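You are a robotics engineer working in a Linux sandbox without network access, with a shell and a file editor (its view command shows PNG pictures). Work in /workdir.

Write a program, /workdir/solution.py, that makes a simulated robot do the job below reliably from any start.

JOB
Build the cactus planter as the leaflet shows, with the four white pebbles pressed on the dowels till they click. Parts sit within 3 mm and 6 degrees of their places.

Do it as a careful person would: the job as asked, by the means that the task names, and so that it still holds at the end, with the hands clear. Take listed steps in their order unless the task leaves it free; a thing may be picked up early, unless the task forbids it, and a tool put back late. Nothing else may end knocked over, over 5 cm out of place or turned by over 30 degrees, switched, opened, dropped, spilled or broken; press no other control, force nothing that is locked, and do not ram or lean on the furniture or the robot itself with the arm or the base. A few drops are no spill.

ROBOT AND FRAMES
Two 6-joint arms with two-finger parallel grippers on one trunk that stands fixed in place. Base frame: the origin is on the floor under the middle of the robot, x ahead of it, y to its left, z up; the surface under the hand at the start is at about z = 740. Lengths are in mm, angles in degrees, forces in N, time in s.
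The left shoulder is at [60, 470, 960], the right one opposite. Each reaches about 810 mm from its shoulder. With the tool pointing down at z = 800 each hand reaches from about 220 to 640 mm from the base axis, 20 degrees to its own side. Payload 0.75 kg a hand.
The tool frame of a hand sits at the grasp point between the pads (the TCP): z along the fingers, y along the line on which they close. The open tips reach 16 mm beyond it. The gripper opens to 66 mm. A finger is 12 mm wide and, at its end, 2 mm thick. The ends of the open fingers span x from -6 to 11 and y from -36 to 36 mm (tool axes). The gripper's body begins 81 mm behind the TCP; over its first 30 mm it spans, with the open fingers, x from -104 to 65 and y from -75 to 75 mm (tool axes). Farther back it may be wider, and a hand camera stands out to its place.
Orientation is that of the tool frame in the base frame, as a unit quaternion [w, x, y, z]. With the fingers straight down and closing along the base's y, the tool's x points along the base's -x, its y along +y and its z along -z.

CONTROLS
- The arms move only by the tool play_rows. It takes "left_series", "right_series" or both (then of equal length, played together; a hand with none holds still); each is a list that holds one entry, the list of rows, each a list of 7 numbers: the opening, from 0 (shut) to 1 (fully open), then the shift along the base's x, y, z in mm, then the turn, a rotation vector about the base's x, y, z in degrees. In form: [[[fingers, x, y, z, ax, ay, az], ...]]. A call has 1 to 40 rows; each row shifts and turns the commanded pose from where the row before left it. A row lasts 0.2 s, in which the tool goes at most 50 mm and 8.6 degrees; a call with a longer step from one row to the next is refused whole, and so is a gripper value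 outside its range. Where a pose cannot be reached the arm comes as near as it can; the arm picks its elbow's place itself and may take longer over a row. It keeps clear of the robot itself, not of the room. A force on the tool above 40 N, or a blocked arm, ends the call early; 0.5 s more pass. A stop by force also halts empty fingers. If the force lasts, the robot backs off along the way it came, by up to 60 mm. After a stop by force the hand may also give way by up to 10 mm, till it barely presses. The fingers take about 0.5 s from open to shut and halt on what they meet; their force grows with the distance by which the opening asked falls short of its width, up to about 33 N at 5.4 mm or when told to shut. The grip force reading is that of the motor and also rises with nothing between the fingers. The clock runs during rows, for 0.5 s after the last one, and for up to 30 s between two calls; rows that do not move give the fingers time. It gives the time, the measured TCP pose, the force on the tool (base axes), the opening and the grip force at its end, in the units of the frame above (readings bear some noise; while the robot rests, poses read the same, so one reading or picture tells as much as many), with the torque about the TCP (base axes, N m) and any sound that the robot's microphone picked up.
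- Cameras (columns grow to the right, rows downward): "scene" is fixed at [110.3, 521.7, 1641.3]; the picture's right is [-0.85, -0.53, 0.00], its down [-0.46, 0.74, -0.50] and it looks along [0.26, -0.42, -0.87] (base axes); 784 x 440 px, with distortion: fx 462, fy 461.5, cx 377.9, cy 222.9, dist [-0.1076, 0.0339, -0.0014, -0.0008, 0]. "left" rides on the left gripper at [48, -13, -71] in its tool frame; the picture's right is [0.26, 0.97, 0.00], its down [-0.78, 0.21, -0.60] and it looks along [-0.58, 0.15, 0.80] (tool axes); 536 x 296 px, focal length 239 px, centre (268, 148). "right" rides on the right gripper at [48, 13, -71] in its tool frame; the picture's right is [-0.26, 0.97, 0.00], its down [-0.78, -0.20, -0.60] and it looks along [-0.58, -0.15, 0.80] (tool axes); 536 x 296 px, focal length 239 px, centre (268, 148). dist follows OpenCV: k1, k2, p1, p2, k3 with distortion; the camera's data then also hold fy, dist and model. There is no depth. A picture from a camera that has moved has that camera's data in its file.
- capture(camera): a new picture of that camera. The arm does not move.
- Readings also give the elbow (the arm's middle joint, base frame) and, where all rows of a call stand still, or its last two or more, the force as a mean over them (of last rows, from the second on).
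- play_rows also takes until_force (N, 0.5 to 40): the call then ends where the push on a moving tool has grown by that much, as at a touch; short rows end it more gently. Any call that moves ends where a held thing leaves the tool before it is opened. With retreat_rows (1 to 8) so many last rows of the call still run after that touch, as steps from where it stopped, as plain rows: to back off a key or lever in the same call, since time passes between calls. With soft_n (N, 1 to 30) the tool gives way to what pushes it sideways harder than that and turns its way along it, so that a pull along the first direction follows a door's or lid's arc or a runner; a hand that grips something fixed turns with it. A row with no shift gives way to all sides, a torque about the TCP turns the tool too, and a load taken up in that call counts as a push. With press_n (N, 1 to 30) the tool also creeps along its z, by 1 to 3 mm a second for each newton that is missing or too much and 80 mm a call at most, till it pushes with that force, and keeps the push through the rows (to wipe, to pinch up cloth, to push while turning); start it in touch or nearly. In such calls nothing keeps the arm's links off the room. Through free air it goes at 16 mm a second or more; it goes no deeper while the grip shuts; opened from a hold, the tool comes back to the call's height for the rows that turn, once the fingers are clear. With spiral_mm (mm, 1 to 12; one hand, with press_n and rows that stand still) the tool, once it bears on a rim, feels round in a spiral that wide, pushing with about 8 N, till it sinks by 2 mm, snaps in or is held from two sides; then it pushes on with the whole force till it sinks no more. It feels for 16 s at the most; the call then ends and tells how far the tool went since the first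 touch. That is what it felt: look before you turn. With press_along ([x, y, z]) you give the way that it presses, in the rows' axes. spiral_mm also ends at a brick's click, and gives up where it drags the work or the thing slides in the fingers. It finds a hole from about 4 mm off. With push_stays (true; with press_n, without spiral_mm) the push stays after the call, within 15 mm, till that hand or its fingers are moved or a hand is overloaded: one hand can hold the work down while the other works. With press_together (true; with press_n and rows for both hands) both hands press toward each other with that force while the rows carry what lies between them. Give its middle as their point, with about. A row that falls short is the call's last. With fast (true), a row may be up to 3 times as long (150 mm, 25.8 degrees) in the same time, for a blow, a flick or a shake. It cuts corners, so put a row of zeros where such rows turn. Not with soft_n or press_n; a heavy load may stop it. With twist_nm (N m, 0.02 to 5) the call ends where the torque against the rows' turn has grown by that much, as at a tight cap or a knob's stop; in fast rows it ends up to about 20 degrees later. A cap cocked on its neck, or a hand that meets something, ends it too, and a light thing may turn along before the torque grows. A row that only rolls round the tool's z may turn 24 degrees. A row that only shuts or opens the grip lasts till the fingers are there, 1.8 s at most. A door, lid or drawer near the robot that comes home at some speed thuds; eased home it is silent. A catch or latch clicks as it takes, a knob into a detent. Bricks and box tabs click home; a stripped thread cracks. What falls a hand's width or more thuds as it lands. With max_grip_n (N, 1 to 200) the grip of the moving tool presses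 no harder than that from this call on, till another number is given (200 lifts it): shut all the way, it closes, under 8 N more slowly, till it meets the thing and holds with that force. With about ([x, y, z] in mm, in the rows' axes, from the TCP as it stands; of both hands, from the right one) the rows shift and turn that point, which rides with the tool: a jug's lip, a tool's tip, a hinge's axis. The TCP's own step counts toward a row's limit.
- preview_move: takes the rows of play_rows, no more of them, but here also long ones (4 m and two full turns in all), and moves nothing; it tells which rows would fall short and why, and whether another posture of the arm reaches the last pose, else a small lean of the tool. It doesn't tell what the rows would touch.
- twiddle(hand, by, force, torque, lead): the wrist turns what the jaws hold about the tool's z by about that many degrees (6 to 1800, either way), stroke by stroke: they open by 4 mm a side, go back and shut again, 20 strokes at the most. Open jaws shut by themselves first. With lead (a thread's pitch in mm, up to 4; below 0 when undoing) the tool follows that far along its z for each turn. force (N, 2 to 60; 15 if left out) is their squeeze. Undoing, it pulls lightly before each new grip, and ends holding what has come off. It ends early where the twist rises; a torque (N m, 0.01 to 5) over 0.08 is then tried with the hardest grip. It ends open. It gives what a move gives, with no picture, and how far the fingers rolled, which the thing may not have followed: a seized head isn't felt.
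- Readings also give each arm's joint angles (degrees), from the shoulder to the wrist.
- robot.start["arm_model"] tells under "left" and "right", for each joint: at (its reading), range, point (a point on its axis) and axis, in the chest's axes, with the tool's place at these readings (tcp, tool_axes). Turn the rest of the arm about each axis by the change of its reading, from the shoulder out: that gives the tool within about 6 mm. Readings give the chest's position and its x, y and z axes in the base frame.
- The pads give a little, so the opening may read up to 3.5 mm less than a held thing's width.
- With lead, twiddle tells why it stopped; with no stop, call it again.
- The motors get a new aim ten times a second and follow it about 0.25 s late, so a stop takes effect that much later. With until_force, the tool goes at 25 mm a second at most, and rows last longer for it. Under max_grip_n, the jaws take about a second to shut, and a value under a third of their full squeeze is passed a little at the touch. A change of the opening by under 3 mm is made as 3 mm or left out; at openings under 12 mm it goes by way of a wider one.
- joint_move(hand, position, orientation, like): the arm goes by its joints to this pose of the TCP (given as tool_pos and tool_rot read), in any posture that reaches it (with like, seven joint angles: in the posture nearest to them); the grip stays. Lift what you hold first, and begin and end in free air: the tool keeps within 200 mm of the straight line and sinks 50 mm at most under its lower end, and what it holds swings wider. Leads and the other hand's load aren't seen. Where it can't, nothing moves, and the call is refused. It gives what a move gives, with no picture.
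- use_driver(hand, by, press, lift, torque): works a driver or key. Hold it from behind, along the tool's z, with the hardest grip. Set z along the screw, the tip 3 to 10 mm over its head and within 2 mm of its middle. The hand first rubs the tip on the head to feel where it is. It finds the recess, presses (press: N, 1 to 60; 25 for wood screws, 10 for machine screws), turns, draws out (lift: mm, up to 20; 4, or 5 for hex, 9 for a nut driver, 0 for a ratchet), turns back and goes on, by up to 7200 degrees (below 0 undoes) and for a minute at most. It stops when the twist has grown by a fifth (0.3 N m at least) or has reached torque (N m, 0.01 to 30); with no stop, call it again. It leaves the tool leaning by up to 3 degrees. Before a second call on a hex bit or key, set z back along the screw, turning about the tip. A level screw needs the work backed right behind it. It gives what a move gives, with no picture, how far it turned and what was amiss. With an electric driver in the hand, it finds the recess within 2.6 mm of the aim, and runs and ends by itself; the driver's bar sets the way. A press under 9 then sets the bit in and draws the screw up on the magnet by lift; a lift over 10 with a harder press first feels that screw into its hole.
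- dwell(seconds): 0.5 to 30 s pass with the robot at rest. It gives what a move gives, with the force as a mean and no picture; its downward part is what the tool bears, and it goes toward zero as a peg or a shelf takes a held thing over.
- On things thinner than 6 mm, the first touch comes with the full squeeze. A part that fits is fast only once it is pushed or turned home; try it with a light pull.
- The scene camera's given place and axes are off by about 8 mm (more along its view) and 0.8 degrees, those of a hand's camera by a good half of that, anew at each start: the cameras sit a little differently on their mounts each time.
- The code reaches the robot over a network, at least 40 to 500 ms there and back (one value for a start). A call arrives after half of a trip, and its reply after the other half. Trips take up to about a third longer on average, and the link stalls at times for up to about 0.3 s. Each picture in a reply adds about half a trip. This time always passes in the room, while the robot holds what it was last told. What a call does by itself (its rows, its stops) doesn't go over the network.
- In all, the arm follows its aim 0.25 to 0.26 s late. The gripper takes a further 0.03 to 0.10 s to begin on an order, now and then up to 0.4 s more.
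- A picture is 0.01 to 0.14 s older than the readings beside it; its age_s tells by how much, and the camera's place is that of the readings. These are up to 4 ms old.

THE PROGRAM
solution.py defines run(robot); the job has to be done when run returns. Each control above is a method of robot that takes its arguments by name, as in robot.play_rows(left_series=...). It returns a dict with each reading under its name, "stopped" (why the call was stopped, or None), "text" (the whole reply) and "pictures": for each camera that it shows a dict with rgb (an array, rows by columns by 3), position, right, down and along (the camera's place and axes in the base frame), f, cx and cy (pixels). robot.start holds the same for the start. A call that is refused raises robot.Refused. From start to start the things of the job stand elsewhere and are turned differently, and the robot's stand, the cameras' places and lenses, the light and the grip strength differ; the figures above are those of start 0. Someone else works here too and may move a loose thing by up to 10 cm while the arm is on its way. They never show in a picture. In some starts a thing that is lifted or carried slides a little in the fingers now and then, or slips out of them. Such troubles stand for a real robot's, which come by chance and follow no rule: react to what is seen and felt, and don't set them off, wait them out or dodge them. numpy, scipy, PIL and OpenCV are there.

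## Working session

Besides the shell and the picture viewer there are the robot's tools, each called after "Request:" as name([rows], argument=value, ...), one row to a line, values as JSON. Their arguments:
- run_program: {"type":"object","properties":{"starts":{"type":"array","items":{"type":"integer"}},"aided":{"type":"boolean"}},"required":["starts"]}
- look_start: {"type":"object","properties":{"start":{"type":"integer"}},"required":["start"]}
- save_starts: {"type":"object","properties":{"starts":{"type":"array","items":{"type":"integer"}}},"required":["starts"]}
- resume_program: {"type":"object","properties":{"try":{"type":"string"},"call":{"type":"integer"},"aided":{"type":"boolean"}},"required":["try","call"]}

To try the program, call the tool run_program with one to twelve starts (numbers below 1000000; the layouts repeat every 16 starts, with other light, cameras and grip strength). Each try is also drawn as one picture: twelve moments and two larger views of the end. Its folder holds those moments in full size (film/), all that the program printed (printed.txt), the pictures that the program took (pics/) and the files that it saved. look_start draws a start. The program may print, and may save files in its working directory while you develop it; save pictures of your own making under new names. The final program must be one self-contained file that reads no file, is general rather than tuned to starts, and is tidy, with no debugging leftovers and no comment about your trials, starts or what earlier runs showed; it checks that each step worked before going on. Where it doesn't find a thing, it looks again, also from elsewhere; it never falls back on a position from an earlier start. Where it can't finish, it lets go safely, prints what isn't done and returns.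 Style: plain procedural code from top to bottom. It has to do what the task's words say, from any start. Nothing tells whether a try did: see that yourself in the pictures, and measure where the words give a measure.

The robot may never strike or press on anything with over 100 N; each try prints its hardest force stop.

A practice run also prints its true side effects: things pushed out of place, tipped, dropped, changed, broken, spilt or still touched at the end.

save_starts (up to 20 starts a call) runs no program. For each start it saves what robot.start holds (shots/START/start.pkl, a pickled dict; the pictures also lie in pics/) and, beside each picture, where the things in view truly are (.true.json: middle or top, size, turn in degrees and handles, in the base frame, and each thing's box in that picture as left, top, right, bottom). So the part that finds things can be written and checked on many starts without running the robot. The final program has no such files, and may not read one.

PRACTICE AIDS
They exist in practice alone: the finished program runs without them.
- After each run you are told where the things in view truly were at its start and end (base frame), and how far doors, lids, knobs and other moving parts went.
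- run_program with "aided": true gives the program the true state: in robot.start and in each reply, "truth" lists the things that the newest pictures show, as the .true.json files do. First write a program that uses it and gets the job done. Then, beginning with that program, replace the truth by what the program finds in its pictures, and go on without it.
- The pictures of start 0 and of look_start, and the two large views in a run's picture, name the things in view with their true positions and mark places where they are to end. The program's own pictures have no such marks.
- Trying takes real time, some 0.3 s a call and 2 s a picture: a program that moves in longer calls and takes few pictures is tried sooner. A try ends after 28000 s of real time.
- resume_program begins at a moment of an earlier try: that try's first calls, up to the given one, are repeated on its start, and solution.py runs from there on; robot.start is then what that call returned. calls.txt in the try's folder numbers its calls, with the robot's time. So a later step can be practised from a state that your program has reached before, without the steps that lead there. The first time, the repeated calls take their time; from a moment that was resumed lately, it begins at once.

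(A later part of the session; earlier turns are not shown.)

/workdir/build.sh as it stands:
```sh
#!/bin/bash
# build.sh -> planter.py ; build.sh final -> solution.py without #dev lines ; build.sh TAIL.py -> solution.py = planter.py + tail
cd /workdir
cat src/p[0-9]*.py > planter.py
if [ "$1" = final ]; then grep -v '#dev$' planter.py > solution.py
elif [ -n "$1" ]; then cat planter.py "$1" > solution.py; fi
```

```bash
cd /workdir && cat src/p1* src/p2* src/p3*
```

```text
"""Builds the cactus planter: slats over the dowels, pebbles, gravel bed, cacti.

The hand cameras first survey the table. These pictures calibrate both arms and show
where the parts lie. Each part is then looked at from nearby, taken, put in its place
and checked. Lengths are in mm, angles in radians, poses are 4 x 4 matrices.
"""
from contextlib import suppress
from copy import copy
from itertools import product
from types import SimpleNamespace

import cv2
import numpy as np
from scipy.optimize import linear_sum_assignment
from scipy.spatial import ConvexHull
from scipy.spatial.transform import Rotation

cv2.setNumThreads(1)

DEG = np.pi / 180
TABLE = 740.0
HANDS = ("left", "right")
SIDE = {"left": -1, "right": 1}
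UP = np.array([0.0, 0.0, 1.0])


def say(*words): #dev
    with open("dev.txt", "a") as f: print(*[np.round(w, 2) if isinstance(w, (float, np.ndarray, list)) else w for w in words], file=f) #dev
class Trouble(Exception):
    """A step did not work out."""


# ---------------------------------------------------------------- poses

def turn(axis, angle):
    """The pose that turns about x, y or z (axis 0, 1 or 2); angle may be an array."""
    angle = np.asarray(angle, float)
    out = np.tile(np.eye(4), angle.shape + (1, 1))
    i, j = (axis + 1) % 3, (axis + 2) % 3
    out[..., i, i] = out[..., j, j] = np.cos(angle)
    out[..., j, i] = np.sin(angle)
    out[..., i, j] = -np.sin(angle)
    return out


def shift(x=0.0, y=0.0, z=0.0):
    out = np.eye(4)
    out[:3, 3] = x, y, z
    return out


def nudge(step):
    """The pose given by a rotation vector and a shift."""
    out = shift(*step[3:])
    out[:3, :3] = cv2.Rodrigues(np.array(step[:3], float))[0]
    return out


def pose_from(axes, place):
    out = shift(*place)
    out[:3, :3] = Rotation.from_matrix(axes).as_matrix()
    return out


def step_of(pose):
    """The inverse of nudge."""
    return np.r_[Rotation.from_matrix(pose[:3, :3]).as_rotvec(), pose[:3, 3]]


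def inverse(pose):
    return np.linalg.inv(pose)


def apply(pose, points):
    return np.asarray(points, float) @ pose[:3, :3].T + pose[:3, 3]


def length(vectors):
    return np.linalg.norm(vectors, axis=-1)


def yaw_of(pose):
    return np.arctan2(pose[1, 0], pose[0, 0])


def lean_of(pose):
    """The angle between the pose's z axis and the vertical."""
    return np.arccos(np.clip(pose[2, 2], -1, 1))


def flat_pose(x, y, z, yaw):
    return shift(x, y, z) @ turn(2, yaw)


# ---------------------------------------------------------------- the arms

ELBOW_AHEAD = 59.55
WRIST_TO_TCP = 199.7
TOOL_DOWN = turn(1, np.pi)
JOINT_LOW = np.array([-170, -100, 22, -150, 12, -168]) * DEG
JOINT_HIGH = np.array([170, 68.5, 160, 150, 120, 168]) * DEG
PAD_X = 3.0
TIP_Z = 16.0
FULL_OPENING = 66.0


def stated_build(hand):
    """An arm's geometry as its readings assume it; mount is the camera's pose in the tool frame."""
    side = SIDE[hand]
    axes = np.array([[-0.2564 * side, 0.9666, 0.0], [-0.7757, -0.2060 * side, -0.5967],
                     [-0.5768, -0.1528 * side, 0.8025]])
    return SimpleNamespace(side=side, shoulder=shift(60, -470 * side, 960), upper=300.0, fore=300.0,
                           offsets=np.zeros(6), mount=pose_from(axes.T, (48.15, 12.85 * side, -71.15)))


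def arm_links(build, joints):
    """The frames after each of the six joints."""
    angles = np.moveaxis(joints + build.offsets, -1, 0)
    links = [build.shoulder @ turn(2, build.side * angles[0])]
    links.append(links[-1] @ turn(1, angles[1]))
    links.append(links[-1] @ shift(ELBOW_AHEAD, 0, build.upper) @ turn(1, angles[2] - np.pi / 2))
    links.append(links[-1] @ shift(build.fore) @ turn(0, build.side * angles[3]))
    links.append(links[-1] @ turn(1, angles[4]))
    links.append(links[-1] @ turn(0, build.side * angles[5]))
    return links


def tool_at(build, joints):
    return arm_links(build, joints)[-1] @ shift(WRIST_TO_TCP) @ turn(1, np.pi / 2)


def joints_for(build, tool):
    """Joint readings for one or many tool poses; a pose out of reach gives a straight arm."""
    tool = inverse(build.shoulder) @ tool
    wrist = tool[..., :3, 3] - WRIST_TO_TCP * tool[..., :3, 2]
    heading = np.arctan2(wrist[..., 1], wrist[..., 0])
    rise = np.arctan2(wrist[..., 2], length(wrist[..., :2]))
    span, upper, fore = length(wrist), np.hypot(ELBOW_AHEAD, build.upper), build.fore
    over = np.arccos(np.clip((upper**2 + span**2 - fore**2) / (2 * upper * span), -1, 1))
    under = np.arccos(np.clip((fore**2 + span**2 - upper**2) / (2 * fore * span), -1, 1))
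    lift = np.arctan2(build.upper, ELBOW_AHEAD) - rise - over
    rest = turn(1, rise - under) @ turn(2, -heading) @ tool @ turn(1, -np.pi / 2)
    return np.stack([build.side * heading, lift, np.pi / 2 + under - rise - lift,
                     build.side * np.arctan2(rest[..., 1, 0], -rest[..., 2, 0]),
                     np.arccos(np.clip(rest[..., 0, 0], -1, 1)),
                     build.side * np.arctan2(rest[..., 0, 1], rest[..., 0, 2])], -1) - build.offsets


# ---------------------------------------------------------------- shapes

PLATE = 17.0
SLAT = 13.0
DOWEL_TOP = 67.0
DOWELS = np.array([[83.0, 38.0], [83.0, -38.0], [-83.0, 38.0], [-83.0, -38.0]])
BED = (140.0, 50.0, 52.0)
HOLE_PITCH = 46.0
STEM = 16.5
PEBBLE = 20.0


def solid(corners, colour, rounding=0.0):
    """A convex piece: its face planes, and points along its edges with the faces that meet there."""
    corners = np.array(corners, float)
    hull = ConvexHull(corners)
    normals = hull.equations[:, :3]
    points, ways, faces = [], [], []
    for i, triangle in enumerate(hull.simplices):
        for k, j in enumerate(hull.neighbors[i]):
            if j > i and normals[i] @ normals[j] < 0.99999:
                start, end = corners[np.delete(triangle, k)]
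                count = int(np.ceil(length(end - start) / 4))
                points += [start + (end - start) * (n + 0.5) / count for n in range(count)]
                ways += [(end - start) / count] * count
                faces += [normals[[i, j]]] * count
    centre = (corners.max(0) + corners.min(0)) / 2
    return SimpleNamespace(colour=colour, corners=corners[hull.vertices], centre=centre, rounding=rounding,
                           radius=length(corners - centre).max(),
                           planes=np.unique(hull.equations.round(5), axis=0),
                           points=np.array(points), ways=np.array(ways), faces=np.array(faces))


def circle(count):
    angles = np.arange(count) * 2 * np.pi / count
    return np.c_[np.cos(angles), np.sin(angles), np.zeros(count)]


def block(size, colour, at=(0, 0, 0), rounding=0.6):
    signs = np.array([[x, y, z] for x in (-1, 1) for y in (-1, 1) for z in (-1, 1)])
    return solid(signs * np.array(size) / 2 + at, colour, rounding)


def turned(profile, colour, at=(0, 0, 0), section=circle(16)):
    """A piece as from a lathe, given by pairs of height and radius."""
    return solid(np.vstack([section * radius + height * UP for height, radius in profile]) + at, colour)


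def hole(x, y, z, radius=4.6):
    """The rim of a hole in a level face."""
    rim = circle(16) * radius
    return SimpleNamespace(colour="hole", corners=rim + [x, y, z], centre=np.array([x, y, z], float),
                           radius=radius, rounding=0.0, planes=None, points=rim + [x, y, z],
                           ways=np.cross(UP, rim) * np.pi / 8, faces=np.tile([UP, -UP], (16, 1, 1)))


def slat_shape(size, colour):
    return [block((size, 22, SLAT), colour, rounding=1.2)] + [
        hole(end * (size / 2 - 12), 0, face * SLAT / 2) for end in (-1, 1) for face in (-1, 1)]


def stone(size, lumps, profile, colour):
    """A lumpy oval piece; lumps are the first three harmonics of its girth, in per cent."""
    girth = 1 + np.hstack([circle(24)[np.arange(24) * k % 24, :2] for k in (1, 2, 3)]) @ lumps / 100
    return turned(np.array(profile) * [size[2] / 2, 1], colour, section=circle(24) * girth[:, None] * size / 2)


def pebble_shape():
    profile = [(-1, 0.71), (-0.85, 0.84), (-0.6, 0.94), (-0.2, 1), (0.2, 1), (0.6, 0.95), (0.85, 0.85), (1, 0.74)]
    return [stone((24.7, 22.9, PEBBLE), (0, 0, 0, 0, 0, 3.6), profile, "white"), hole(0, 0, -PEBBLE / 2, 4.4)]


def cactus_shape(size, lumps, colour, flower=None):
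    profile = [(-1, 0.76), (-0.9, 0.84), (-0.7, 0.92), (-0.4, 0.98), (0, 1), (0.4, 0.94), (0.7, 0.795), (0.9, 0.58), (1, 0.35)]
    pieces = [stone(size, lumps, profile, colour),
              turned([(-STEM, 3.4), (1 - STEM, 3.95), (0, 3.95)], "wood", at=-UP * size[2] / 2)]
    if flower:
        pieces.append(turned([(0, 2.6), (4.5, 7)], flower, at=UP * size[2] / 2))
    return pieces


SHAPES = {
    "slat board": [block((260, 240, 8), "blue")],
    "cactus board": [block((230, 210, 8), "blue"), block((200, 30, 18), "rail", at=(0, 74.5, 13))],
    "base": [block((196, 106, PLATE - 2.6), "orange", at=(0, 0, 1.3))] + [
        turned([(PLATE, 4), (DOWEL_TOP - 1.5, 4), (DOWEL_TOP, 3)], "wood", at=(x, y, -PLATE / 2), section=circle(12))
        for x, y in DOWELS],
    "long slat": slat_shape(190, "dark"),
    "short slat": slat_shape(100, "red"),
    "pebble": pebble_shape(),
    "bed": [block(BED, "grey")] + [hole(n * HOLE_PITCH, 0, BED[2] / 2) for n in (-1, 0, 1)],
    "round cactus": cactus_shape((31.9, 28.9, 29.5), (-2.3, -1.5, 0, -0.2, -1.5, -3.1), "lime", "pink"),
    "tall cactus": cactus_shape((24.6, 20.5, 53.1), (2.3, 1.0, 0, -0.45, 3.5, -0.8), "green"),
    "flat cactus": cactus_shape((33.4, 17.3, 40.4), (3.4, 1.5, 0, -0.2, 1.7, -1.9), "teal", "yellow"),
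}
CORNERS = {kind: np.vstack([piece.corners for piece in pieces]) for kind, pieces in SHAPES.items()}


def finger_shape(side):
    """One finger of the shut gripper, from rows of z and the spans in x and y there."""
    rows = [(15.5, (-1.5, 7.5), (0, 2.6)), (-17, (-11, 15), (2.2, 15.5)), (-36, (-20, 19.5), (5.5, 22.5)),
            (-48, (-24, 27), (6, 28)), (-85, (-20, 20), (5, 25))]
    return [solid([[x, side * y, z] for z, xs, ys in pair for x in xs for y in ys], "black")
            for pair in zip(rows, rows[1:])]


COLOURS = sorted({piece.colour for pieces in SHAPES.values() for piece in pieces})
FINGERS = {side: finger_shape(side) for side in (-1, 1)}


def hit_distances(piece, pose, eye, rays, swell=0.0):
    """How many ray lengths from the eye each ray enters the piece; infinite where it misses."""
    out = np.full(len(rays), np.inf)
    towards = apply(pose, piece.centre) - eye
    along = rays @ towards
    near = towards @ towards - along**2 / (rays**2).sum(1) < (piece.radius + 2 * abs(swell)) ** 2
    if piece.planes is None or not near.any():
        return out
    normals = piece.planes[:, :3] @ pose[:3, :3].T
    gaps = normals @ (eye - pose[:3, 3]) + piece.planes[:, 3] - swell
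    rates = rays[near] @ normals.T + 1e-9
    crossings = -gaps / rates
    enter = np.where(rates < 0, crossings, -np.inf).max(1)
    leave = np.where(rates > 0, crossings, np.inf).min(1)
    out[near] = np.where((enter < leave) & (leave > 0), enter, np.inf)
    return out


# ---------------------------------------------------------------- moving

FRICTION = np.array([0.3, 0.85, 0.45, 0.12, 0.12, 0.3]) * DEG
STICKY = np.array([0, 1, 0, 0, 0, 1])  # joints that are left leaning on their friction after a move
NIMBLE = [1, 3, 4, 5]  # joints that make the fine steps
NOD = np.array([0, 0.5, 0, 0, 0, 0]) * DEG
STIFFNESS = np.array([43, 265, 227, 10, 37, 10]) * 1000.0  # N mm a radian
PARKED = np.array([-8, -14, 107, 0, 87, -8]) * DEG
OVERRUN = 1.4 * DEG  # how far the aim may pass the limits within which poses are planned


def new_arm(hand):
    """joints are as read, aim is what the motors were last told, lead the part of it that overcomes friction."""
    return SimpleNamespace(hand=hand, stated=stated_build(hand), true=stated_build(hand), joints=None, aim=None,
                           lead=np.zeros(6), order=FULL_OPENING, opening=FULL_OPENING, load=0.0, held=None)


def tool_of(arm):
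    return tool_at(arm.true, arm.joints)


def listen(world, reply):
    world.clicks += any(word in str(reply.get("heard")) for word in ("snap", "click"))
    if "heard" in reply: say("HEARD", reply["heard"]) #dev
    return reply


def note(world, reply):
    world.time = reply["time"]
    for hand, arm in world.arms.items():
        axes = Rotation.from_quat(np.roll(reply[hand + "_tool_rot"], -1)).as_matrix()
        arm.joints = joints_for(arm.stated, pose_from(axes, reply[hand + "_tool_pos"]))
        arm.opening = reply[hand + "_gripper_width"]
        arm.load = reply[hand + "_ft_force"][2]
    return listen(world, reply)


def aim_for(joints):
    """The aim at which these joints rest in the middle of their friction, against gravity."""
    sag = np.zeros(np.shape(joints))
    sag[..., 1] = -0.65 - 1.25 * np.sin(joints[..., 1])
    sag[..., 2] = -0.57
    sag[..., 3] = 0.45 * np.sin(joints[..., 3])
    sag[..., 4] = -0.3 * np.sin(joints[..., 1] + joints[..., 2] + joints[..., 4])
    return joints + sag * DEG


def play(world, arm, aims):
    """Sends the motors through these aims, one a row."""
    rows = []
    for aim in np.clip(aims, JOINT_LOW - OVERRUN, JOINT_HIGH + OVERRUN):
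        before, after = tool_at(arm.stated, np.array([arm.aim, aim]))
        move = after[:3, 3] - before[:3, 3]
        spin = step_of(after @ inverse(before))[:3] / DEG
        parts = int(max(length(move) / 49, length(spin) / 8.4)) + 1
        rows += [np.r_[arm.order / FULL_OPENING, move / parts, spin / parts].tolist()] * parts
        arm.aim = aim
    for first in range(0, len(rows), 40):
        reply = note(world, world.robot.play_rows(**{arm.hand + "_series": [rows[first:first + 40]]}))
        stopped = reply["stopped"] or "out of reach" in reply["text"] and "it could not go that far"
        if stopped:
            anchor(world, arm, arm.joints)
        if arm.held and arm.opening < 3:
            stopped = "the held thing left the tool"
        if stopped:
            raise Trouble(f"the {arm.hand} arm stopped: {stopped}")


def anchor(world, arm, joints):
    """Goes to these joints, or else nearer to the parked ones, by an absolute move.

    Afterwards the aim is known exactly, whereas over many rows small errors add up."""
    for share in (0, 0.03, 0.1, 0.3):
        arm.aim, arm.lead = aim_for(np.clip(joints + share * (PARKED - joints), JOINT_LOW, JOINT_HIGH)), np.zeros(6)
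        tool = tool_at(arm.stated, arm.aim)
        with suppress(world.robot.Refused):
            return note(world, world.robot.joint_move(
                hand=arm.hand, position=tool[:3, 3].tolist(),
                orientation=np.roll(Rotation.from_matrix(tool[:3, :3]).as_quat(), 1).tolist(),
                like=np.insert(arm.aim / DEG, 2, 0).tolist()))
    raise Trouble(f"the {arm.hand} arm does not move")


def densely(waypoints, count=12):
    return np.vstack([waypoints[0]] + [np.linspace(a, b, count + 1)[1:] for a, b in zip(waypoints, waypoints[1:])])


def glide(world, arm, waypoints, pace=36.0):
    """Goes through joint waypoints at pace mm a row, pushing each joint through its friction."""
    path = densely([arm.joints, *waypoints])
    tools = tool_at(arm.stated, path)
    shifts = length(np.diff(tools[:, :3, 3], axis=0))
    turns = length(np.diff(tools[:, :3, :3], axis=0).reshape(-1, 9)) / np.sqrt(2)
    effort = np.r_[0, np.cumsum(np.maximum(shifts, turns / DEG * 4.7) / pace + 1e-9)]
    count = int(effort[-1]) + 3
    speeds = np.minimum(2.5, np.minimum(np.arange(count) + 1, count - np.arange(count)))
    marks = np.r_[0, np.cumsum(speeds)] / speeds.sum() * effort[-1]
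    stops = np.column_stack([np.interp(marks, effort, angles) for angles in path.T])
    push = np.tanh(np.diff(stops, axis=0) / speeds[:, None] * speeds.sum() / FRICTION * 3) * FRICTION
    aims = aim_for(stops[1:]) + push
    arm.lead = push[-1] * STICKY
    play(world, arm, [*aims, aims[-1], aim_for(stops[-1]) + arm.lead])


def between(start, end, share):
    """The pose this share of the straight way from start to end."""
    pose = nudge(np.r_[step_of(end @ inverse(start))[:3] * share, 0, 0, 0]) @ start
    pose[:3, 3] = start[:3, 3] + share * (end[:3, 3] - start[:3, 3])
    return pose


def line(arm, start, end):
    """Joint waypoints on the straight way between two tool poses."""
    step = step_of(inverse(start) @ end)
    shares = np.linspace(0, 1, int(max(length(step[3:]) / 12, length(step[:3]) / (4 * DEG))) + 2)[1:]
    tools = np.array([between(start, end, share) for share in shares])
    return np.clip(joints_for(arm.true, tools), JOINT_LOW - DEG, JOINT_HIGH + DEG)


def slide(world, arm, tool, pace=10.0):
    glide(world, arm, line(arm, tool_of(arm), tool), pace)


def twists(frame, origin):
    """How turns about and shifts along a frame's axes move a body, as seen at the origin."""
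    axes = frame[:3, :3]
    return np.block([[axes, np.zeros((3, 3))], [np.cross(axes.T, origin - frame[:3, 3]).T, axes]])


def joint_twists(build, joints, origin):
    return np.column_stack([twists(link, origin)[:, axis] * (1 if axis == 1 else build.side)
                            for link, axis in zip(arm_links(build, joints), (2, 1, 1, 0, 1, 0))])


def miss(arm, tool, point):
    """The turn and the shift, of a point of the tool frame, that are lacking to the wanted tool pose."""
    now = tool_of(arm)
    return np.r_[step_of(tool @ inverse(now))[:3], apply(tool, point) - apply(now, point)]


def fine_step(arm, point, wanted):
    """The change of the nimble joints that turns and shifts a point of the tool frame so; the tool may lean for it."""
    weights = np.array([25, 25, 100, 1, 1, 1])
    moves = joint_twists(arm.true, arm.joints, apply(tool_of(arm), point))[:, NIMBLE]
    step = np.zeros(6)
    step[NIMBLE] = np.linalg.lstsq(moves * weights[:, None], wanted * weights, rcond=None)[0]
    return step


def inch(world, arm, tool, point, rows=1):
    """A fine step, never upward, that brings a point of the tool frame nearer to its place.

    The motors ignore very small changes, so the step begins with a nod that stays within the shoulder's friction."""
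    wanted = miss(arm, tool, point) * [0.5, 0.5, 0.6, 0.5, 0.5, 1]
    wanted[5] = min(wanted[5], 0)
    step = fine_step(arm, point, wanted)
    lead = arm.lead.copy()
    lead[1] = max(lead[1], 0.75 * FRICTION[1])
    if abs(step[5]) > 0.2 * DEG:
        lead[5] = 0.75 * FRICTION[5] * np.sign(step[5])
    aims = arm.aim + lead - arm.lead + np.outer(np.arange(1, rows + 1) / rows, step)
    arm.lead = lead
    play(world, arm, [aims[0] - NOD, *aims, aims[-1]])


def wiggle(world, arm, point, radius):
    """Leads a point of the tool frame round in a level spiral and back, twisting the tool a little."""
    shares = np.arange(1, 25) / 24
    angles = shares * 7 * np.pi
    steps = [fine_step(arm, point, np.r_[0, 0, 0.2 * DEG * np.sin(0.6 * angle), np.cos(angle), np.sin(angle), 0])
             * radius * np.sqrt(share) for share, angle in zip(shares, angles)]
    play(world, arm, [*(arm.aim + steps), arm.aim, arm.aim])


def push(world, arm, point, force):
    """Presses a point of the tool frame straight down, by aiming each joint as far on as that force bends it."""
    bend = -force * joint_twists(arm.true, arm.joints, apply(tool_of(arm), point))[5] / STIFFNESS
    play(world, arm, arm.aim + np.outer([0.25, 0.5, 0.75, 1, 1], bend))


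def set_opening(world, arm, opening):
    arm.order = min(opening, FULL_OPENING)
    play(world, arm, [arm.aim] * 2)
```

```bash
cd /workdir && ./build.sh final && cp -r src src_032 && grep -n "say(\|#dev\|robot.report\|robot.keep\|robot.n\b\|open(" solution.py; python -c "import solution; print('ok', solution.PATIENCE)"; wc solution.py
```

```text
ok 6000.0
  2358  14669 113381 solution.py
```

Request:
run_program(starts=[172,173,174,175,160,161,162,163,165,166,168,170], aided=false)

```text
start 172: the program ran to its end; ended at 1558 s after 898 calls; force stops 0; side effects: none; picture: runs/032_start172/film.png
truly, at the start (base frame, mm): planter base middle [531.0, -153.0, 774.0], turned -178.0 degrees; long slat middle [558.0, -29.0, 746.0], turned 174.0 degrees; long slat middle [447.0, 117.0, 754.0], turned 9.0 degrees; long slat middle [431.0, 219.0, 754.0], turned 9.0 degrees; long slat middle [423.0, 271.0, 754.0], turned 9.0 degrees; short slat middle [316.0, 32.0, 751.0], turned -112.0 degrees; short slat middle [582.0, 96.0, 752.0], turned -72.0 degrees; gravel bed middle [452.0, -420.0, 774.0], turned -90.0 degrees; round pebble cactus middle [588.0, -412.0, 765.0], turned -165.0 degrees; tall pebble cactus middle [337.0, -524.0, 775.0], turned -8.0 degrees; flat pebble cactus middle [545.0, -317.0, 781.0], turned -112.0 degrees; pebble finial middle [397.0, -179.0, 750.0], turned -114.0 degrees; pebble finial middle [395.0, -74.0, 750.0], turned -158.0 degrees; pebble finial middle [337.0, -274.0, 750.0], turned -100.0 degrees; pebble finial middle [523.0, -262.0, 750.0], turned -108.0 degrees; cactus board middle [455.0, -420.0, 753.0], turned -90.0 degrees
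truly, at the end (base frame, mm): planter base middle [413.0, -94.0, 774.0], turned 139.0 degrees; long slat middle [387.0, -123.0, 790.0], turned -41.0 degrees; long slat middle [388.0, -123.0, 764.0], turned -41.0 degrees; long slat middle [438.0, -66.0, 790.0], turned 139.0 degrees; short slat middle [476.0, -147.0, 777.0], turned -130.0 degrees; short slat middle [350.0, -40.0, 777.0], turned -131.0 degrees; gravel bed middle [414.0, -94.0, 784.0], turned 139.0 degrees; round pebble cactus middle [380.0, -64.0, 819.0], turned 144.0 degrees; tall pebble cactus middle [414.0, -94.0, 829.0], turned 138.0 degrees; flat pebble cactus middle [448.0, -123.0, 825.0], turned 136.0 degrees; pebble finial middle [375.0, -11.0, 807.0], turned 135.0 degrees; pebble finial middle [500.0, -119.0, 807.0], turned 41.0 degrees; pebble finial middle [451.0, -177.0, 807.0], turned 35.0 degrees; pebble finial middle [325.0, -69.0, 807.0], turned 110.0 degrees; slat board middle [439.0, 168.0, 744.0], turned -81.0 degrees; cactus board middle [455.0, -420.0, 753.0], turned -90.0 degrees
The planter is built.

start 173: the program ran to its end; ended at 2795 s after 1413 calls; force stops 0; side effects: none; picture: runs/032_start173/film.png
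truly, at the start (base frame, mm): planter base middle [501.0, 12.0, 774.0], turned 96.0 degrees; long slat middle [364.0, 226.0, 754.0], turned 180.0 degrees; long slat middle [412.0, 268.0, 754.0], turned 2.0 degrees; long slat middle [408.0, 372.0, 754.0], turned 2.0 degrees; long slat middle [357.0, 457.0, 753.0], turned -13.0 degrees; short slat middle [312.0, 141.0, 746.0], turned 2.0 degrees; short slat middle [579.0, 239.0, 746.0], turned -109.0 degrees; gravel bed middle [405.0, -270.0, 774.0], turned 81.0 degrees; round pebble cactus middle [571.0, -140.0, 765.0], turned 129.0 degrees; tall pebble cactus middle [347.0, -387.0, 775.0], turned 51.0 degrees; flat pebble cactus middle [279.0, -314.0, 771.0], turned -136.0 degrees; pebble finial middle [364.0, 80.0, 750.0], turned -23.0 degrees; pebble finial middle [268.0, -436.0, 750.0], turned -75.0 degrees; pebble finial middle [264.0, -211.0, 750.0], turned -94.0 degrees; pebble finial middle [608.0, -74.0, 750.0], turned 5.0 degrees; cactus board middle [410.0, -225.0, 753.0], turned -90.0 degrees
truly, at the end (base frame, mm): planter base middle [410.0, 24.0, 774.0], turned 71.0 degrees; long slat middle [446.0, 10.0, 764.0], turned -109.0 degrees; long slat middle [374.0, 35.0, 764.0], turned -109.0 degrees; long slat middle [446.0, 11.0, 790.0], turned 71.0 degrees; long slat middle [385.0, 536.0, 751.0], turned -44.0 degrees; short slat middle [383.0, -56.0, 777.0], turned -19.0 degrees; short slat middle [437.0, 101.0, 777.0], turned 161.0 degrees; gravel bed middle [405.0, -270.0, 774.0], turned 81.0 degrees; round pebble cactus middle [571.0, -140.0, 765.0], turned 129.0 degrees; tall pebble cactus middle [347.0, -387.0, 775.0], turned 51.0 degrees; pebble finial middle [332.0, 82.0, 750.0], turned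 -156.0 degrees; pebble finial middle [264.0, -211.0, 750.0], turned -94.0 degrees; pebble finial middle [608.0, -74.0, 750.0], turned 5.0 degrees; cactus board middle [410.0, -225.0, 753.0], turned -90.0 degrees; slat board middle [410.0, 316.0, 744.0], turned -88.0 degrees; leaflet middle [757.0, 80.0, 873.0], turned -89.0 degrees
Looking again, since the left arm stopped: the held thing left the tool.
Looking again, since the long slat cannot be made out.
Looking again, since the long slat was not gripped.
Looking again, since the long slat was not gripped.
Looking again, since the long slat was not gripped.
Looking again, since the long slat was not gripped.
Looking again, since the long slat was not gripped.
Looking again, since the long slat was not gripped.
Looking again, since the long slat was not gripped.
Looking again, since the long slat was not gripped.
Looking again, since the long slat was not gripped.
Looking again, since the long slat was not gripped.
Looking again, since the long slat was not gripped.
Looking again, since the long slat was not gripped.
Looking again, since the long slat was not gripped.
Not done: a long slat is not in its place.
Not done: a pebble is not in its place.
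Not done: a pebble is not in its place.
Not done: a pebble is not in its place.
Not done: a pebble is not in its place.
Not done: a bed is not in its place.
Not done: a round cactus is not in its place.
Not done: a tall cactus is not in its place.
Not done: a flat cactus is not in its place.

start 174: the program ran to its end; ended at 1692 s after 905 calls; force stops 0; side effects: none; picture: runs/032_start174/film.png
truly, at the start (base frame, mm): planter base middle [416.0, -73.0, 774.0], turned 171.0 degrees; long slat middle [410.0, 111.0, 754.0], turned 0.0 degrees; long slat middle [410.0, 163.0, 754.0], turned 0.0 degrees; long slat middle [410.0, 267.0, 754.0], turned 0.0 degrees; long slat middle [359.0, 317.0, 754.0], turned 179.0 degrees; short slat middle [343.0, 29.0, 746.0], turned -175.0 degrees; short slat middle [371.0, 397.0, 746.0], turned 177.0 degrees; gravel bed middle [410.0, -329.0, 774.0], turned -95.0 degrees; round pebble cactus middle [335.0, -198.0, 765.0], turned 142.0 degrees; tall pebble cactus middle [566.0, -45.0, 775.0], turned 132.0 degrees; flat pebble cactus middle [521.0, -456.0, 771.0], turned -180.0 degrees; pebble finial middle [423.0, -522.0, 750.0], turned 93.0 degrees; pebble finial middle [326.0, -387.0, 758.0], turned 84.0 degrees; pebble finial middle [270.0, -142.0, 750.0], turned -15.0 degrees; pebble finial middle [333.0, -253.0, 758.0], turned -21.0 degrees; slat board middle [410.0, 215.0, 744.0], turned -90.0 degrees
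truly, at the end (base frame, mm): planter base middle [416.0, -35.0, 774.0], turned 143.0 degrees; long slat middle [440.0, -4.0, 764.0], turned 143.0 degrees; long slat middle [393.0, -66.0, 764.0], turned 143.0 degrees; long slat middle [439.0, -4.0, 790.0], turned 143.0 degrees; long slat middle [393.0, -65.0, 790.0], turned -37.0 degrees; short slat middle [482.0, -84.0, 777.0], turned -127.0 degrees; short slat middle [350.0, 16.0, 777.0], turned -127.0 degrees; gravel bed middle [415.0, -36.0, 784.0], turned -37.0 degrees; round pebble cactus middle [379.0, -8.0, 819.0], turned -38.0 degrees; tall pebble cactus middle [415.0, -36.0, 829.0], turned 137.0 degrees; flat pebble cactus middle [452.0, -63.0, 825.0], turned 140.0 degrees; pebble finial middle [372.0, 46.0, 807.0], turned -91.0 degrees; pebble finial middle [458.0, -115.0, 807.0], turned 6.0 degrees; pebble finial middle [327.0, -15.0, 807.0], turned 163.0 degrees; pebble finial middle [505.0, -55.0, 807.0], turned 99.0 degrees; slat board middle [410.0, 215.0, 744.0], turned -90.0 degrees
The planter is built.

start 175: the program ran to its end; ended at 2103 s after 961 calls; force stops 0; side effects: none; picture: runs/032_start175/film.png
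truly, at the start (base frame, mm): planter base middle [521.0, 12.0, 774.0], turned 12.0 degrees; long slat middle [323.0, -28.0, 746.0], turned -79.0 degrees; long slat middle [465.0, 210.0, 754.0], turned -6.0 degrees; long slat middle [476.0, 313.0, 754.0], turned -6.0 degrees; long slat middle [444.0, 409.0, 752.0], turned -173.0 degrees; short slat middle [369.0, 156.0, 754.0], turned 28.0 degrees; short slat middle [601.0, 245.0, 751.0], turned 86.0 degrees; gravel bed middle [457.0, -275.0, 774.0], turned -90.0 degrees; round pebble cactus middle [330.0, -377.0, 765.0], turned 138.0 degrees; tall pebble cactus middle [622.0, -116.0, 775.0], turned 26.0 degrees; flat pebble cactus middle [402.0, -437.0, 771.0], turned -177.0 degrees; pebble finial middle [315.0, -293.0, 750.0], turned 20.0 degrees; pebble finial middle [527.0, -462.0, 750.0], turned 154.0 degrees; pebble finial middle [558.0, -142.0, 750.0], turned -11.0 degrees; pebble finial middle [385.0, -93.0, 750.0], turned 67.0 degrees; cactus board middle [460.0, -275.0, 753.0], turned -90.0 degrees
truly, at the end (base frame, mm): planter base middle [411.0, -2.0, 774.0], turned -1.0 degrees; long slat middle [410.0, -41.0, 764.0], turned 178.0 degrees; long slat middle [411.0, 35.0, 790.0], turned -1.0 degrees; long slat middle [409.0, -41.0, 790.0], turned 179.0 degrees; long slat middle [412.0, 35.0, 764.0], turned -1.0 degrees; short slat middle [327.0, -1.0, 777.0], turned -91.0 degrees; short slat middle [494.0, -4.0, 777.0], turned 89.0 degrees; gravel bed middle [409.0, -3.0, 784.0], turned -2.0 degrees; round pebble cactus middle [363.0, -1.0, 819.0], turned -4.0 degrees; tall pebble cactus middle [410.0, -3.0, 829.0], turned -5.0 degrees; flat pebble cactus middle [455.0, -4.0, 825.0], turned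 -3.0 degrees; pebble finial middle [326.0, -39.0, 807.0], turned 25.0 degrees; pebble finial middle [494.0, 34.0, 807.0], turned -67.0 degrees; pebble finial middle [328.0, 38.0, 807.0], turned -68.0 degrees; pebble finial middle [493.0, -43.0, 807.0], turned 65.0 degrees; cactus board middle [460.0, -275.0, 753.0], turned -90.0 degrees
Looking again, since the left arm stopped: the held thing left the tool.
The planter is built.

start 160: the program ran to its end; ended at 2181 s after 1242 calls; force stops 0; side effects: none; picture: runs/032_start160/film.png
truly, at the start (base frame, mm): planter base middle [510.0, 32.0, 774.0], turned 54.0 degrees; long slat middle [346.0, 194.0, 754.0], turned -1.0 degrees; long slat middle [393.0, 260.0, 754.0], turned 11.0 degrees; long slat middle [374.0, 362.0, 754.0], turned 11.0 degrees; long slat middle [364.0, 413.0, 754.0], turned 11.0 degrees; short slat middle [269.0, -35.0, 746.0], turned 116.0 degrees; short slat middle [529.0, 291.0, 751.0], turned 125.0 degrees; gravel bed middle [407.0, -225.0, 774.0], turned -90.0 degrees; round pebble cactus middle [481.0, -391.0, 765.0], turned -102.0 degrees; tall pebble cactus middle [304.0, -15.0, 752.0], turned 93.0 degrees; flat pebble cactus middle [255.0, -254.0, 771.0], turned -4.0 degrees; pebble finial middle [343.0, 95.0, 750.0], turned -80.0 degrees; pebble finial middle [541.0, -375.0, 750.0], turned -136.0 degrees; pebble finial middle [318.0, -321.0, 758.0], turned -172.0 degrees; pebble finial middle [466.0, -447.0, 750.0], turned 147.0 degrees; cactus board middle [410.0, -225.0, 753.0], turned -90.0 degrees
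truly, at the end (base frame, mm): planter base middle [416.0, 9.0, 774.0], turned 80.0 degrees; long slat middle [378.0, 15.0, 764.0], turned 80.0 degrees; long slat middle [454.0, 3.0, 764.0], turned 80.0 degrees; long slat middle [378.0, 16.0, 790.0], turned 80.0 degrees; long slat middle [454.0, 3.0, 790.0], turned 80.0 degrees; short slat middle [402.0, -72.0, 777.0], turned -10.0 degrees; short slat middle [430.0, 92.0, 777.0], turned 170.0 degrees; gravel bed middle [415.0, 8.0, 784.0], turned 80.0 degrees; round pebble cactus middle [423.0, 55.0, 819.0], turned -100.0 degrees; tall pebble cactus middle [415.0, 9.0, 829.0], turned 81.0 degrees; flat pebble cactus middle [406.0, -37.0, 825.0], turned -100.0 degrees; pebble finial middle [393.0, 98.0, 807.0], turned 169.0 degrees; pebble finial middle [364.0, -66.0, 807.0], turned 32.0 degrees; pebble finial middle [439.0, -79.0, 807.0], turned 19.0 degrees; pebble finial middle [467.0, 85.0, 807.0], turned 139.0 degrees; cactus board middle [410.0, -225.0, 753.0], turned -90.0 degrees
Looking again, since the left arm stopped: the held thing left the tool.
Looking again, since the planter is not where it was.
Looking again, since a bed is not to be seen.
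The planter is built.

start 161: the program ran to its end; ended at 2043 s after 1254 calls; force stops 0; side effects: none; picture: runs/032_start161/film.png
truly, at the start (base frame, mm): planter base middle [514.0, -107.0, 774.0], turned -88.0 degrees; long slat middle [325.0, -147.0, 746.0], turned -82.0 degrees; long slat middle [460.0, 113.0, 754.0], turned 0.0 degrees; long slat middle [460.0, 217.0, 754.0], turned 0.0 degrees; long slat middle [505.0, 280.0, 754.0], turned -16.0 degrees; short slat middle [300.0, 169.0, 746.0], turned 101.0 degrees; short slat middle [524.0, 165.0, 754.0], turned 0.0 degrees; gravel bed middle [462.0, -431.0, 774.0], turned -97.0 degrees; round pebble cactus middle [604.0, -334.0, 765.0], turned -105.0 degrees; tall pebble cactus middle [420.0, -73.0, 775.0], turned 154.0 degrees; flat pebble cactus middle [632.0, -191.0, 771.0], turned 122.0 degrees; pebble finial middle [384.0, -390.0, 758.0], turned 157.0 degrees; pebble finial middle [307.0, -376.0, 750.0], turned -158.0 degrees; pebble finial middle [391.0, -445.0, 758.0], turned -99.0 degrees; pebble finial middle [617.0, -275.0, 750.0], turned 20.0 degrees; slat board middle [460.0, 165.0, 744.0], turned -90.0 degrees
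truly, at the end (base frame, mm): planter base middle [427.0, -71.0, 774.0], turned -36.0 degrees; long slat middle [405.0, -101.0, 790.0], turned -37.0 degrees; long slat middle [405.0, -101.0, 764.0], turned 144.0 degrees; long slat middle [450.0, -40.0, 790.0], turned 144.0 degrees; short slat middle [495.0, -120.0, 777.0], turned 53.0 degrees; short slat middle [360.0, -21.0, 777.0], turned -126.0 degrees; gravel bed middle [426.0, -71.0, 784.0], turned -37.0 degrees; round pebble cactus middle [390.0, -44.0, 819.0], turned 147.0 degrees; tall pebble cactus middle [428.0, -71.0, 829.0], turned -33.0 degrees; flat pebble cactus middle [463.0, -98.0, 825.0], turned 140.0 degrees; pebble finial middle [472.0, -151.0, 807.0], turned 100.0 degrees; pebble finial middle [383.0, 9.0, 807.0], turned 69.0 degrees; pebble finial middle [338.0, -52.0, 807.0], turned -153.0 degrees; pebble finial middle [517.0, -90.0, 807.0], turned 109.0 degrees; slat board middle [460.0, 166.0, 744.0], turned -90.0 degrees; leaflet middle [775.0, -113.0, 873.0], turned -92.0 degrees
Looking again, since the long slat was not gripped.
The planter is built.

start 162: the program ran to its end; ended at 2029 s after 988 calls; force stops 0; side effects: none; picture: runs/032_start162/film.png
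truly, at the start (base frame, mm): planter base middle [512.0, -11.0, 774.0], turned -86.0 degrees; long slat middle [393.0, 41.0, 751.0], turned -97.0 degrees; long slat middle [460.0, 213.0, 754.0], turned 0.0 degrees; long slat middle [460.0, 317.0, 754.0], turned 0.0 degrees; long slat middle [460.0, 369.0, 754.0], turned 0.0 degrees; short slat middle [318.0, 136.0, 746.0], turned 88.0 degrees; short slat middle [600.0, 248.0, 751.0], turned -64.0 degrees; gravel bed middle [431.0, -265.0, 774.0], turned -91.0 degrees; round pebble cactus middle [535.0, -399.0, 765.0], turned -89.0 degrees; tall pebble cactus middle [492.0, -170.0, 785.0], turned 30.0 degrees; flat pebble cactus middle [610.0, 1.0, 771.0], turned 143.0 degrees; pebble finial middle [578.0, -161.0, 750.0], turned 150.0 degrees; pebble finial middle [305.0, -35.0, 750.0], turned 91.0 degrees; pebble finial middle [404.0, -157.0, 758.0], turned 163.0 degrees; pebble finial middle [349.0, -178.0, 758.0], turned -171.0 degrees; slat board middle [460.0, 265.0, 744.0], turned -90.0 degrees
truly, at the end (base frame, mm): planter base middle [397.0, -18.0, 774.0], turned -62.0 degrees; long slat middle [364.0, -37.0, 790.0], turned 118.0 degrees; long slat middle [364.0, -37.0, 764.0], turned -62.0 degrees; long slat middle [431.0, 0.0, 764.0], turned -62.0 degrees; long slat middle [431.0, 0.0, 790.0], turned -62.0 degrees; short slat middle [437.0, -91.0, 777.0], turned 28.0 degrees; short slat middle [357.0, 55.0, 777.0], turned 29.0 degrees; gravel bed middle [398.0, -18.0, 784.0], turned -62.0 degrees; round pebble cactus middle [376.0, 22.0, 819.0], turned 119.0 degrees; tall pebble cactus middle [398.0, -18.0, 829.0], turned 112.0 degrees; flat pebble cactus middle [419.0, -58.0, 825.0], turned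 118.0 degrees; pebble finial middle [325.0, 37.0, 807.0], turned 177.0 degrees; pebble finial middle [392.0, 73.0, 807.0], turned 147.0 degrees; pebble finial middle [403.0, -109.0, 807.0], turned -78.0 degrees; pebble finial middle [470.0, -73.0, 807.0], turned -95.0 degrees; cactus board middle [434.0, -265.0, 753.0], turned -91.0 degrees
The planter is built.

start 163: the program ran to its end; ended at 1533 s after 917 calls; force stops 0; side effects: none; picture: runs/032_start163/film.png
truly, at the start (base frame, mm): planter base middle [553.0, 133.0, 774.0], turned 166.0 degrees; long slat middle [460.0, 261.0, 754.0], turned 0.0 degrees; long slat middle [460.0, 313.0, 754.0], turned 0.0 degrees; long slat middle [460.0, 417.0, 754.0], turned 0.0 degrees; long slat middle [460.0, 469.0, 754.0], turned 0.0 degrees; short slat middle [396.0, 365.0, 754.0], turned 0.0 degrees; short slat middle [308.0, 280.0, 746.0], turned 88.0 degrees; gravel bed middle [479.0, -144.0, 774.0], turned -85.0 degrees; round pebble cactus middle [372.0, -231.0, 765.0], turned -140.0 degrees; tall pebble cactus middle [588.0, -312.0, 775.0], turned -55.0 degrees; flat pebble cactus middle [581.0, -10.0, 771.0], turned -79.0 degrees; pebble finial middle [374.0, 126.0, 750.0], turned -24.0 degrees; pebble finial middle [499.0, 25.0, 750.0], turned 33.0 degrees; pebble finial middle [347.0, 193.0, 750.0], turned -152.0 degrees; pebble finial middle [319.0, -8.0, 750.0], turned -165.0 degrees; slat board middle [460.0, 365.0, 744.0], turned -90.0 degrees
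truly, at the end (base frame, mm): planter base middle [431.0, 90.0, 774.0], turned -145.0 degrees; long slat middle [410.0, 122.0, 764.0], turned 35.0 degrees; long slat middle [452.0, 59.0, 764.0], turned -145.0 degrees; long slat middle [452.0, 59.0, 790.0], turned -146.0 degrees; long slat middle [410.0, 122.0, 790.0], turned 35.0 degrees; short slat middle [362.0, 43.0, 777.0], turned -56.0 degrees; short slat middle [500.0, 137.0, 777.0], turned -56.0 degrees; gravel bed middle [432.0, 90.0, 784.0], turned -146.0 degrees; round pebble cactus middle [471.0, 116.0, 819.0], turned -148.0 degrees; tall pebble cactus middle [433.0, 91.0, 829.0], turned 27.0 degrees; flat pebble cactus middle [395.0, 65.0, 825.0], turned 37.0 degrees; pebble finial middle [521.0, 106.0, 807.0], turned 142.0 degrees; pebble finial middle [384.0, 12.0, 807.0], turned -4.0 degrees; pebble finial middle [477.0, 169.0, 807.0], turned -78.0 degrees; pebble finial middle [341.0, 75.0, 807.0], turned -126.0 degrees; cactus board middle [482.0, -144.0, 753.0], turned -85.0 degrees
The planter is built.

start 165: the program ran to its end; ended at 2121 s after 1178 calls; force stops 0; side effects: none; picture: runs/032_start165/film.png
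truly, at the start (base frame, mm): planter base middle [577.0, -27.0, 774.0], turned -94.0 degrees; long slat middle [406.0, 79.0, 752.0], turned 124.0 degrees; long slat middle [463.0, 212.0, 754.0], turned 4.0 degrees; long slat middle [455.0, 316.0, 754.0], turned 4.0 degrees; long slat middle [451.0, 368.0, 754.0], turned 4.0 degrees; short slat middle [468.0, 471.0, 746.0], turned 135.0 degrees; short slat middle [548.0, 129.0, 753.0], turned -143.0 degrees; gravel bed middle [457.0, -275.0, 774.0], turned -90.0 degrees; round pebble cactus middle [384.0, -193.0, 766.0], turned 27.0 degrees; tall pebble cactus middle [352.0, -71.0, 775.0], turned -173.0 degrees; flat pebble cactus middle [586.0, -357.0, 771.0], turned 163.0 degrees; pebble finial middle [363.0, -482.0, 750.0], turned 179.0 degrees; pebble finial middle [623.0, -430.0, 750.0], turned 19.0 degrees; pebble finial middle [438.0, -460.0, 750.0], turned 111.0 degrees; pebble finial middle [430.0, -48.0, 750.0], turned 117.0 degrees; cactus board middle [460.0, -275.0, 753.0], turned -90.0 degrees
truly, at the end (base frame, mm): planter base middle [417.0, -12.0, 774.0], turned -46.0 degrees; long slat middle [390.0, -39.0, 764.0], turned 133.0 degrees; long slat middle [445.0, 13.0, 764.0], turned -46.0 degrees; long slat middle [389.0, -39.0, 790.0], turned -46.0 degrees; long slat middle [445.0, 14.0, 790.0], turned -46.0 degrees; short slat middle [360.0, 48.0, 777.0], turned -136.0 degrees; short slat middle [475.0, -73.0, 777.0], turned -136.0 degrees; gravel bed middle [417.0, -12.0, 784.0], turned 133.0 degrees; round pebble cactus middle [386.0, 22.0, 819.0], turned 135.0 degrees; tall pebble cactus middle [417.0, -11.0, 829.0], turned -53.0 degrees; flat pebble cactus middle [449.0, -45.0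, 825.0], turned -50.0 degrees; pebble finial middle [446.0, -99.0, 807.0], turned 7.0 degrees; pebble finial middle [387.0, 73.0, 807.0], turned 73.0 degrees; pebble finial middle [501.0, -47.0, 807.0], turned 17.0 degrees; cactus board middle [460.0, -275.0, 753.0], turned -90.0 degrees; slat board middle [459.0, 264.0, 744.0], turned -86.0 degrees
The planter is built.

start 166: the program ran to its end; ended at 1575 s after 934 calls; force stops 0; side effects: none; picture: runs/032_start166/film.png
truly, at the start (base frame, mm): planter base middle [572.0, 7.0, 774.0], turned 30.0 degrees; long slat middle [379.0, 67.0, 751.0], turned -58.0 degrees; long slat middle [448.0, 210.0, 754.0], turned 1.0 degrees; long slat middle [446.0, 314.0, 754.0], turned 1.0 degrees; long slat middle [446.0, 366.0, 754.0], turned 1.0 degrees; short slat middle [319.0, 306.0, 753.0], turned 75.0 degrees; short slat middle [667.0, 195.0, 746.0], turned -52.0 degrees; gravel bed middle [457.0, -275.0, 774.0], turned -90.0 degrees; round pebble cactus middle [591.0, -204.0, 765.0], turned -164.0 degrees; tall pebble cactus middle [293.0, -242.0, 775.0], turned -49.0 degrees; flat pebble cactus middle [574.0, -118.0, 771.0], turned -156.0 degrees; pebble finial middle [344.0, -232.0, 751.0], turned 129.0 degrees; pebble finial middle [426.0, -64.0, 750.0], turned -166.0 degrees; pebble finial middle [320.0, -160.0, 750.0], turned 18.0 degrees; pebble finial middle [308.0, -84.0, 750.0], turned -102.0 degrees; slat board middle [447.0, 262.0, 744.0], turned -89.0 degrees
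truly, at the end (base frame, mm): planter base middle [414.0, 30.0, 774.0], turned 9.0 degrees; long slat middle [408.0, 68.0, 790.0], turned -171.0 degrees; long slat middle [419.0, -8.0, 790.0], turned -171.0 degrees; long slat middle [420.0, -8.0, 764.0], turned -171.0 degrees; short slat middle [332.0, 17.0, 777.0], turned -81.0 degrees; short slat middle [497.0, 42.0, 777.0], turned -81.0 degrees; gravel bed middle [413.0, 31.0, 784.0], turned 9.0 degrees; round pebble cactus middle [459.0, 39.0, 819.0], turned -166.0 degrees; tall pebble cactus middle [413.0, 32.0, 829.0], turned -172.0 degrees; flat pebble cactus middle [368.0, 25.0, 825.0], turned -171.0 degrees; pebble finial middle [326.0, 54.0, 807.0], turned 64.0 degrees; pebble finial middle [502.0, 5.0, 807.0], turned -57.0 degrees; pebble finial middle [337.0, -20.0, 807.0], turned -25.0 degrees; pebble finial middle [490.0, 80.0, 807.0], turned -129.0 degrees; cactus board middle [460.0, -275.0, 753.0], turned -90.0 degrees; slat board middle [447.0, 262.0, 744.0], turned -89.0 degrees
Looking again, since the pebble is not where it was.
The planter is built.

start 168: the program ran to its end; ended at 1632 s after 966 calls; force stops 0; side effects: none; picture: runs/032_start168/film.png
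truly, at the start (base frame, mm): planter base middle [560.0, -17.0, 774.0], turned -73.0 degrees; long slat middle [482.0, 157.0, 754.0], turned 8.0 degrees; long slat middle [475.0, 209.0, 754.0], turned 8.0 degrees; long slat middle [460.0, 312.0, 754.0], turned 8.0 degrees; long slat middle [453.0, 363.0, 754.0], turned 8.0 degrees; short slat middle [374.0, 55.0, 746.0], turned -26.0 degrees; short slat middle [484.0, 510.0, 746.0], turned -151.0 degrees; gravel bed middle [457.0, -275.0, 774.0], turned -90.0 degrees; round pebble cactus middle [563.0, -343.0, 773.0], turned -7.0 degrees; tall pebble cactus middle [337.0, -361.0, 775.0], turned -113.0 degrees; flat pebble cactus middle [592.0, -277.0, 771.0], turned -126.0 degrees; pebble finial middle [364.0, -23.0, 750.0], turned -42.0 degrees; pebble finial middle [621.0, -175.0, 750.0], turned 74.0 degrees; pebble finial middle [377.0, -506.0, 750.0], turned -91.0 degrees; pebble finial middle [446.0, -465.0, 750.0], turned -45.0 degrees; slat board middle [468.0, 260.0, 744.0], turned -82.0 degrees
truly, at the end (base frame, mm): planter base middle [419.0, -3.0, 774.0], turned -33.0 degrees; long slat middle [440.0, 29.0, 764.0], turned 147.0 degrees; long slat middle [398.0, -35.0, 790.0], turned -33.0 degrees; long slat middle [439.0, 29.0, 790.0], turned -33.0 degrees; long slat middle [398.0, -35.0, 764.0], turned 147.0 degrees; short slat middle [489.0, -48.0, 777.0], turned 57.0 degrees; short slat middle [348.0, 43.0, 777.0], turned 57.0 degrees; gravel bed middle [419.0, -3.0, 784.0], turned 147.0 degrees; round pebble cactus middle [381.0, 23.0, 819.0], turned -28.0 degrees; tall pebble cactus middle [420.0, -4.0, 829.0], turned -27.0 degrees; flat pebble cactus middle [457.0, -27.0, 825.0], turned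 146.0 degrees; pebble finial middle [509.0, -16.0, 807.0], turned 115.0 degrees; pebble finial middle [467.0, -80.0, 807.0], turned 24.0 degrees; cactus board middle [460.0, -275.0, 753.0], turned -90.0 degrees; slat board middle [468.0, 260.0, 744.0], turned -82.0 degrees; leaflet middle [788.0, -37.0, 873.0], turned -83.0 degrees
The planter is built.

start 170: the program ran to its end; ended at 1816 s after 1004 calls; force stops 0; side effects: none; picture: runs/032_start170/film.png
truly, at the start (base frame, mm): planter base middle [522.0, -24.0, 774.0], turned -91.0 degrees; long slat middle [469.0, 135.0, 754.0], turned 0.0 degrees; long slat middle [463.0, 223.0, 754.0], turned 173.0 degrees; long slat middle [471.0, 291.0, 754.0], turned 0.0 degrees; long slat middle [439.0, 357.0, 754.0], turned -167.0 degrees; short slat middle [394.0, 67.0, 746.0], turned 167.0 degrees; short slat middle [638.0, 109.0, 746.0], turned 83.0 degrees; gravel bed middle [483.0, -282.0, 774.0], turned -95.0 degrees; round pebble cactus middle [566.0, -435.0, 765.0], turned 179.0 degrees; tall pebble cactus middle [330.0, -342.0, 775.0], turned 16.0 degrees; flat pebble cactus middle [300.0, -258.0, 771.0], turned 36.0 degrees; pebble finial middle [628.0, -70.0, 750.0], turned 140.0 degrees; pebble finial middle [342.0, -72.0, 750.0], turned -11.0 degrees; pebble finial middle [534.0, -147.0, 751.0], turned 9.0 degrees; pebble finial middle [435.0, -11.0, 750.0], turned 178.0 degrees; slat board middle [470.0, 239.0, 744.0], turned -90.0 degrees
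truly, at the end (base frame, mm): planter base middle [420.0, -19.0, 774.0], turned -51.0 degrees; long slat middle [391.0, -43.0, 764.0], turned 129.0 degrees; long slat middle [451.0, 5.0, 790.0], turned -51.0 degrees; long slat middle [391.0, -43.0, 790.0], turned 129.0 degrees; short slat middle [472.0, -83.0, 777.0], turned -141.0 degrees; short slat middle [368.0, 47.0, 777.0], turned 39.0 degrees; gravel bed middle [420.0, -19.0, 784.0], turned 129.0 degrees; round pebble cactus middle [391.0, 17.0, 819.0], turned 123.0 degrees; tall pebble cactus middle [421.0, -18.0, 829.0], turned -53.0 degrees; flat pebble cactus middle [449.0, -55.0, 825.0], turned -52.0 degrees; pebble finial middle [398.0, 70.0, 807.0], turned -170.0 degrees; pebble finial middle [442.0, -108.0, 807.0], turned 52.0 degrees; pebble finial middle [502.0, -60.0, 807.0], turned 124.0 degrees; pebble finial middle [339.0, 22.0, 807.0], turned 103.0 degrees; cactus board middle [486.0, -282.0, 753.0], turned -95.0 degrees; slat board middle [470.0, 239.0, 744.0], turned -90.0 degrees
The planter is built.
```

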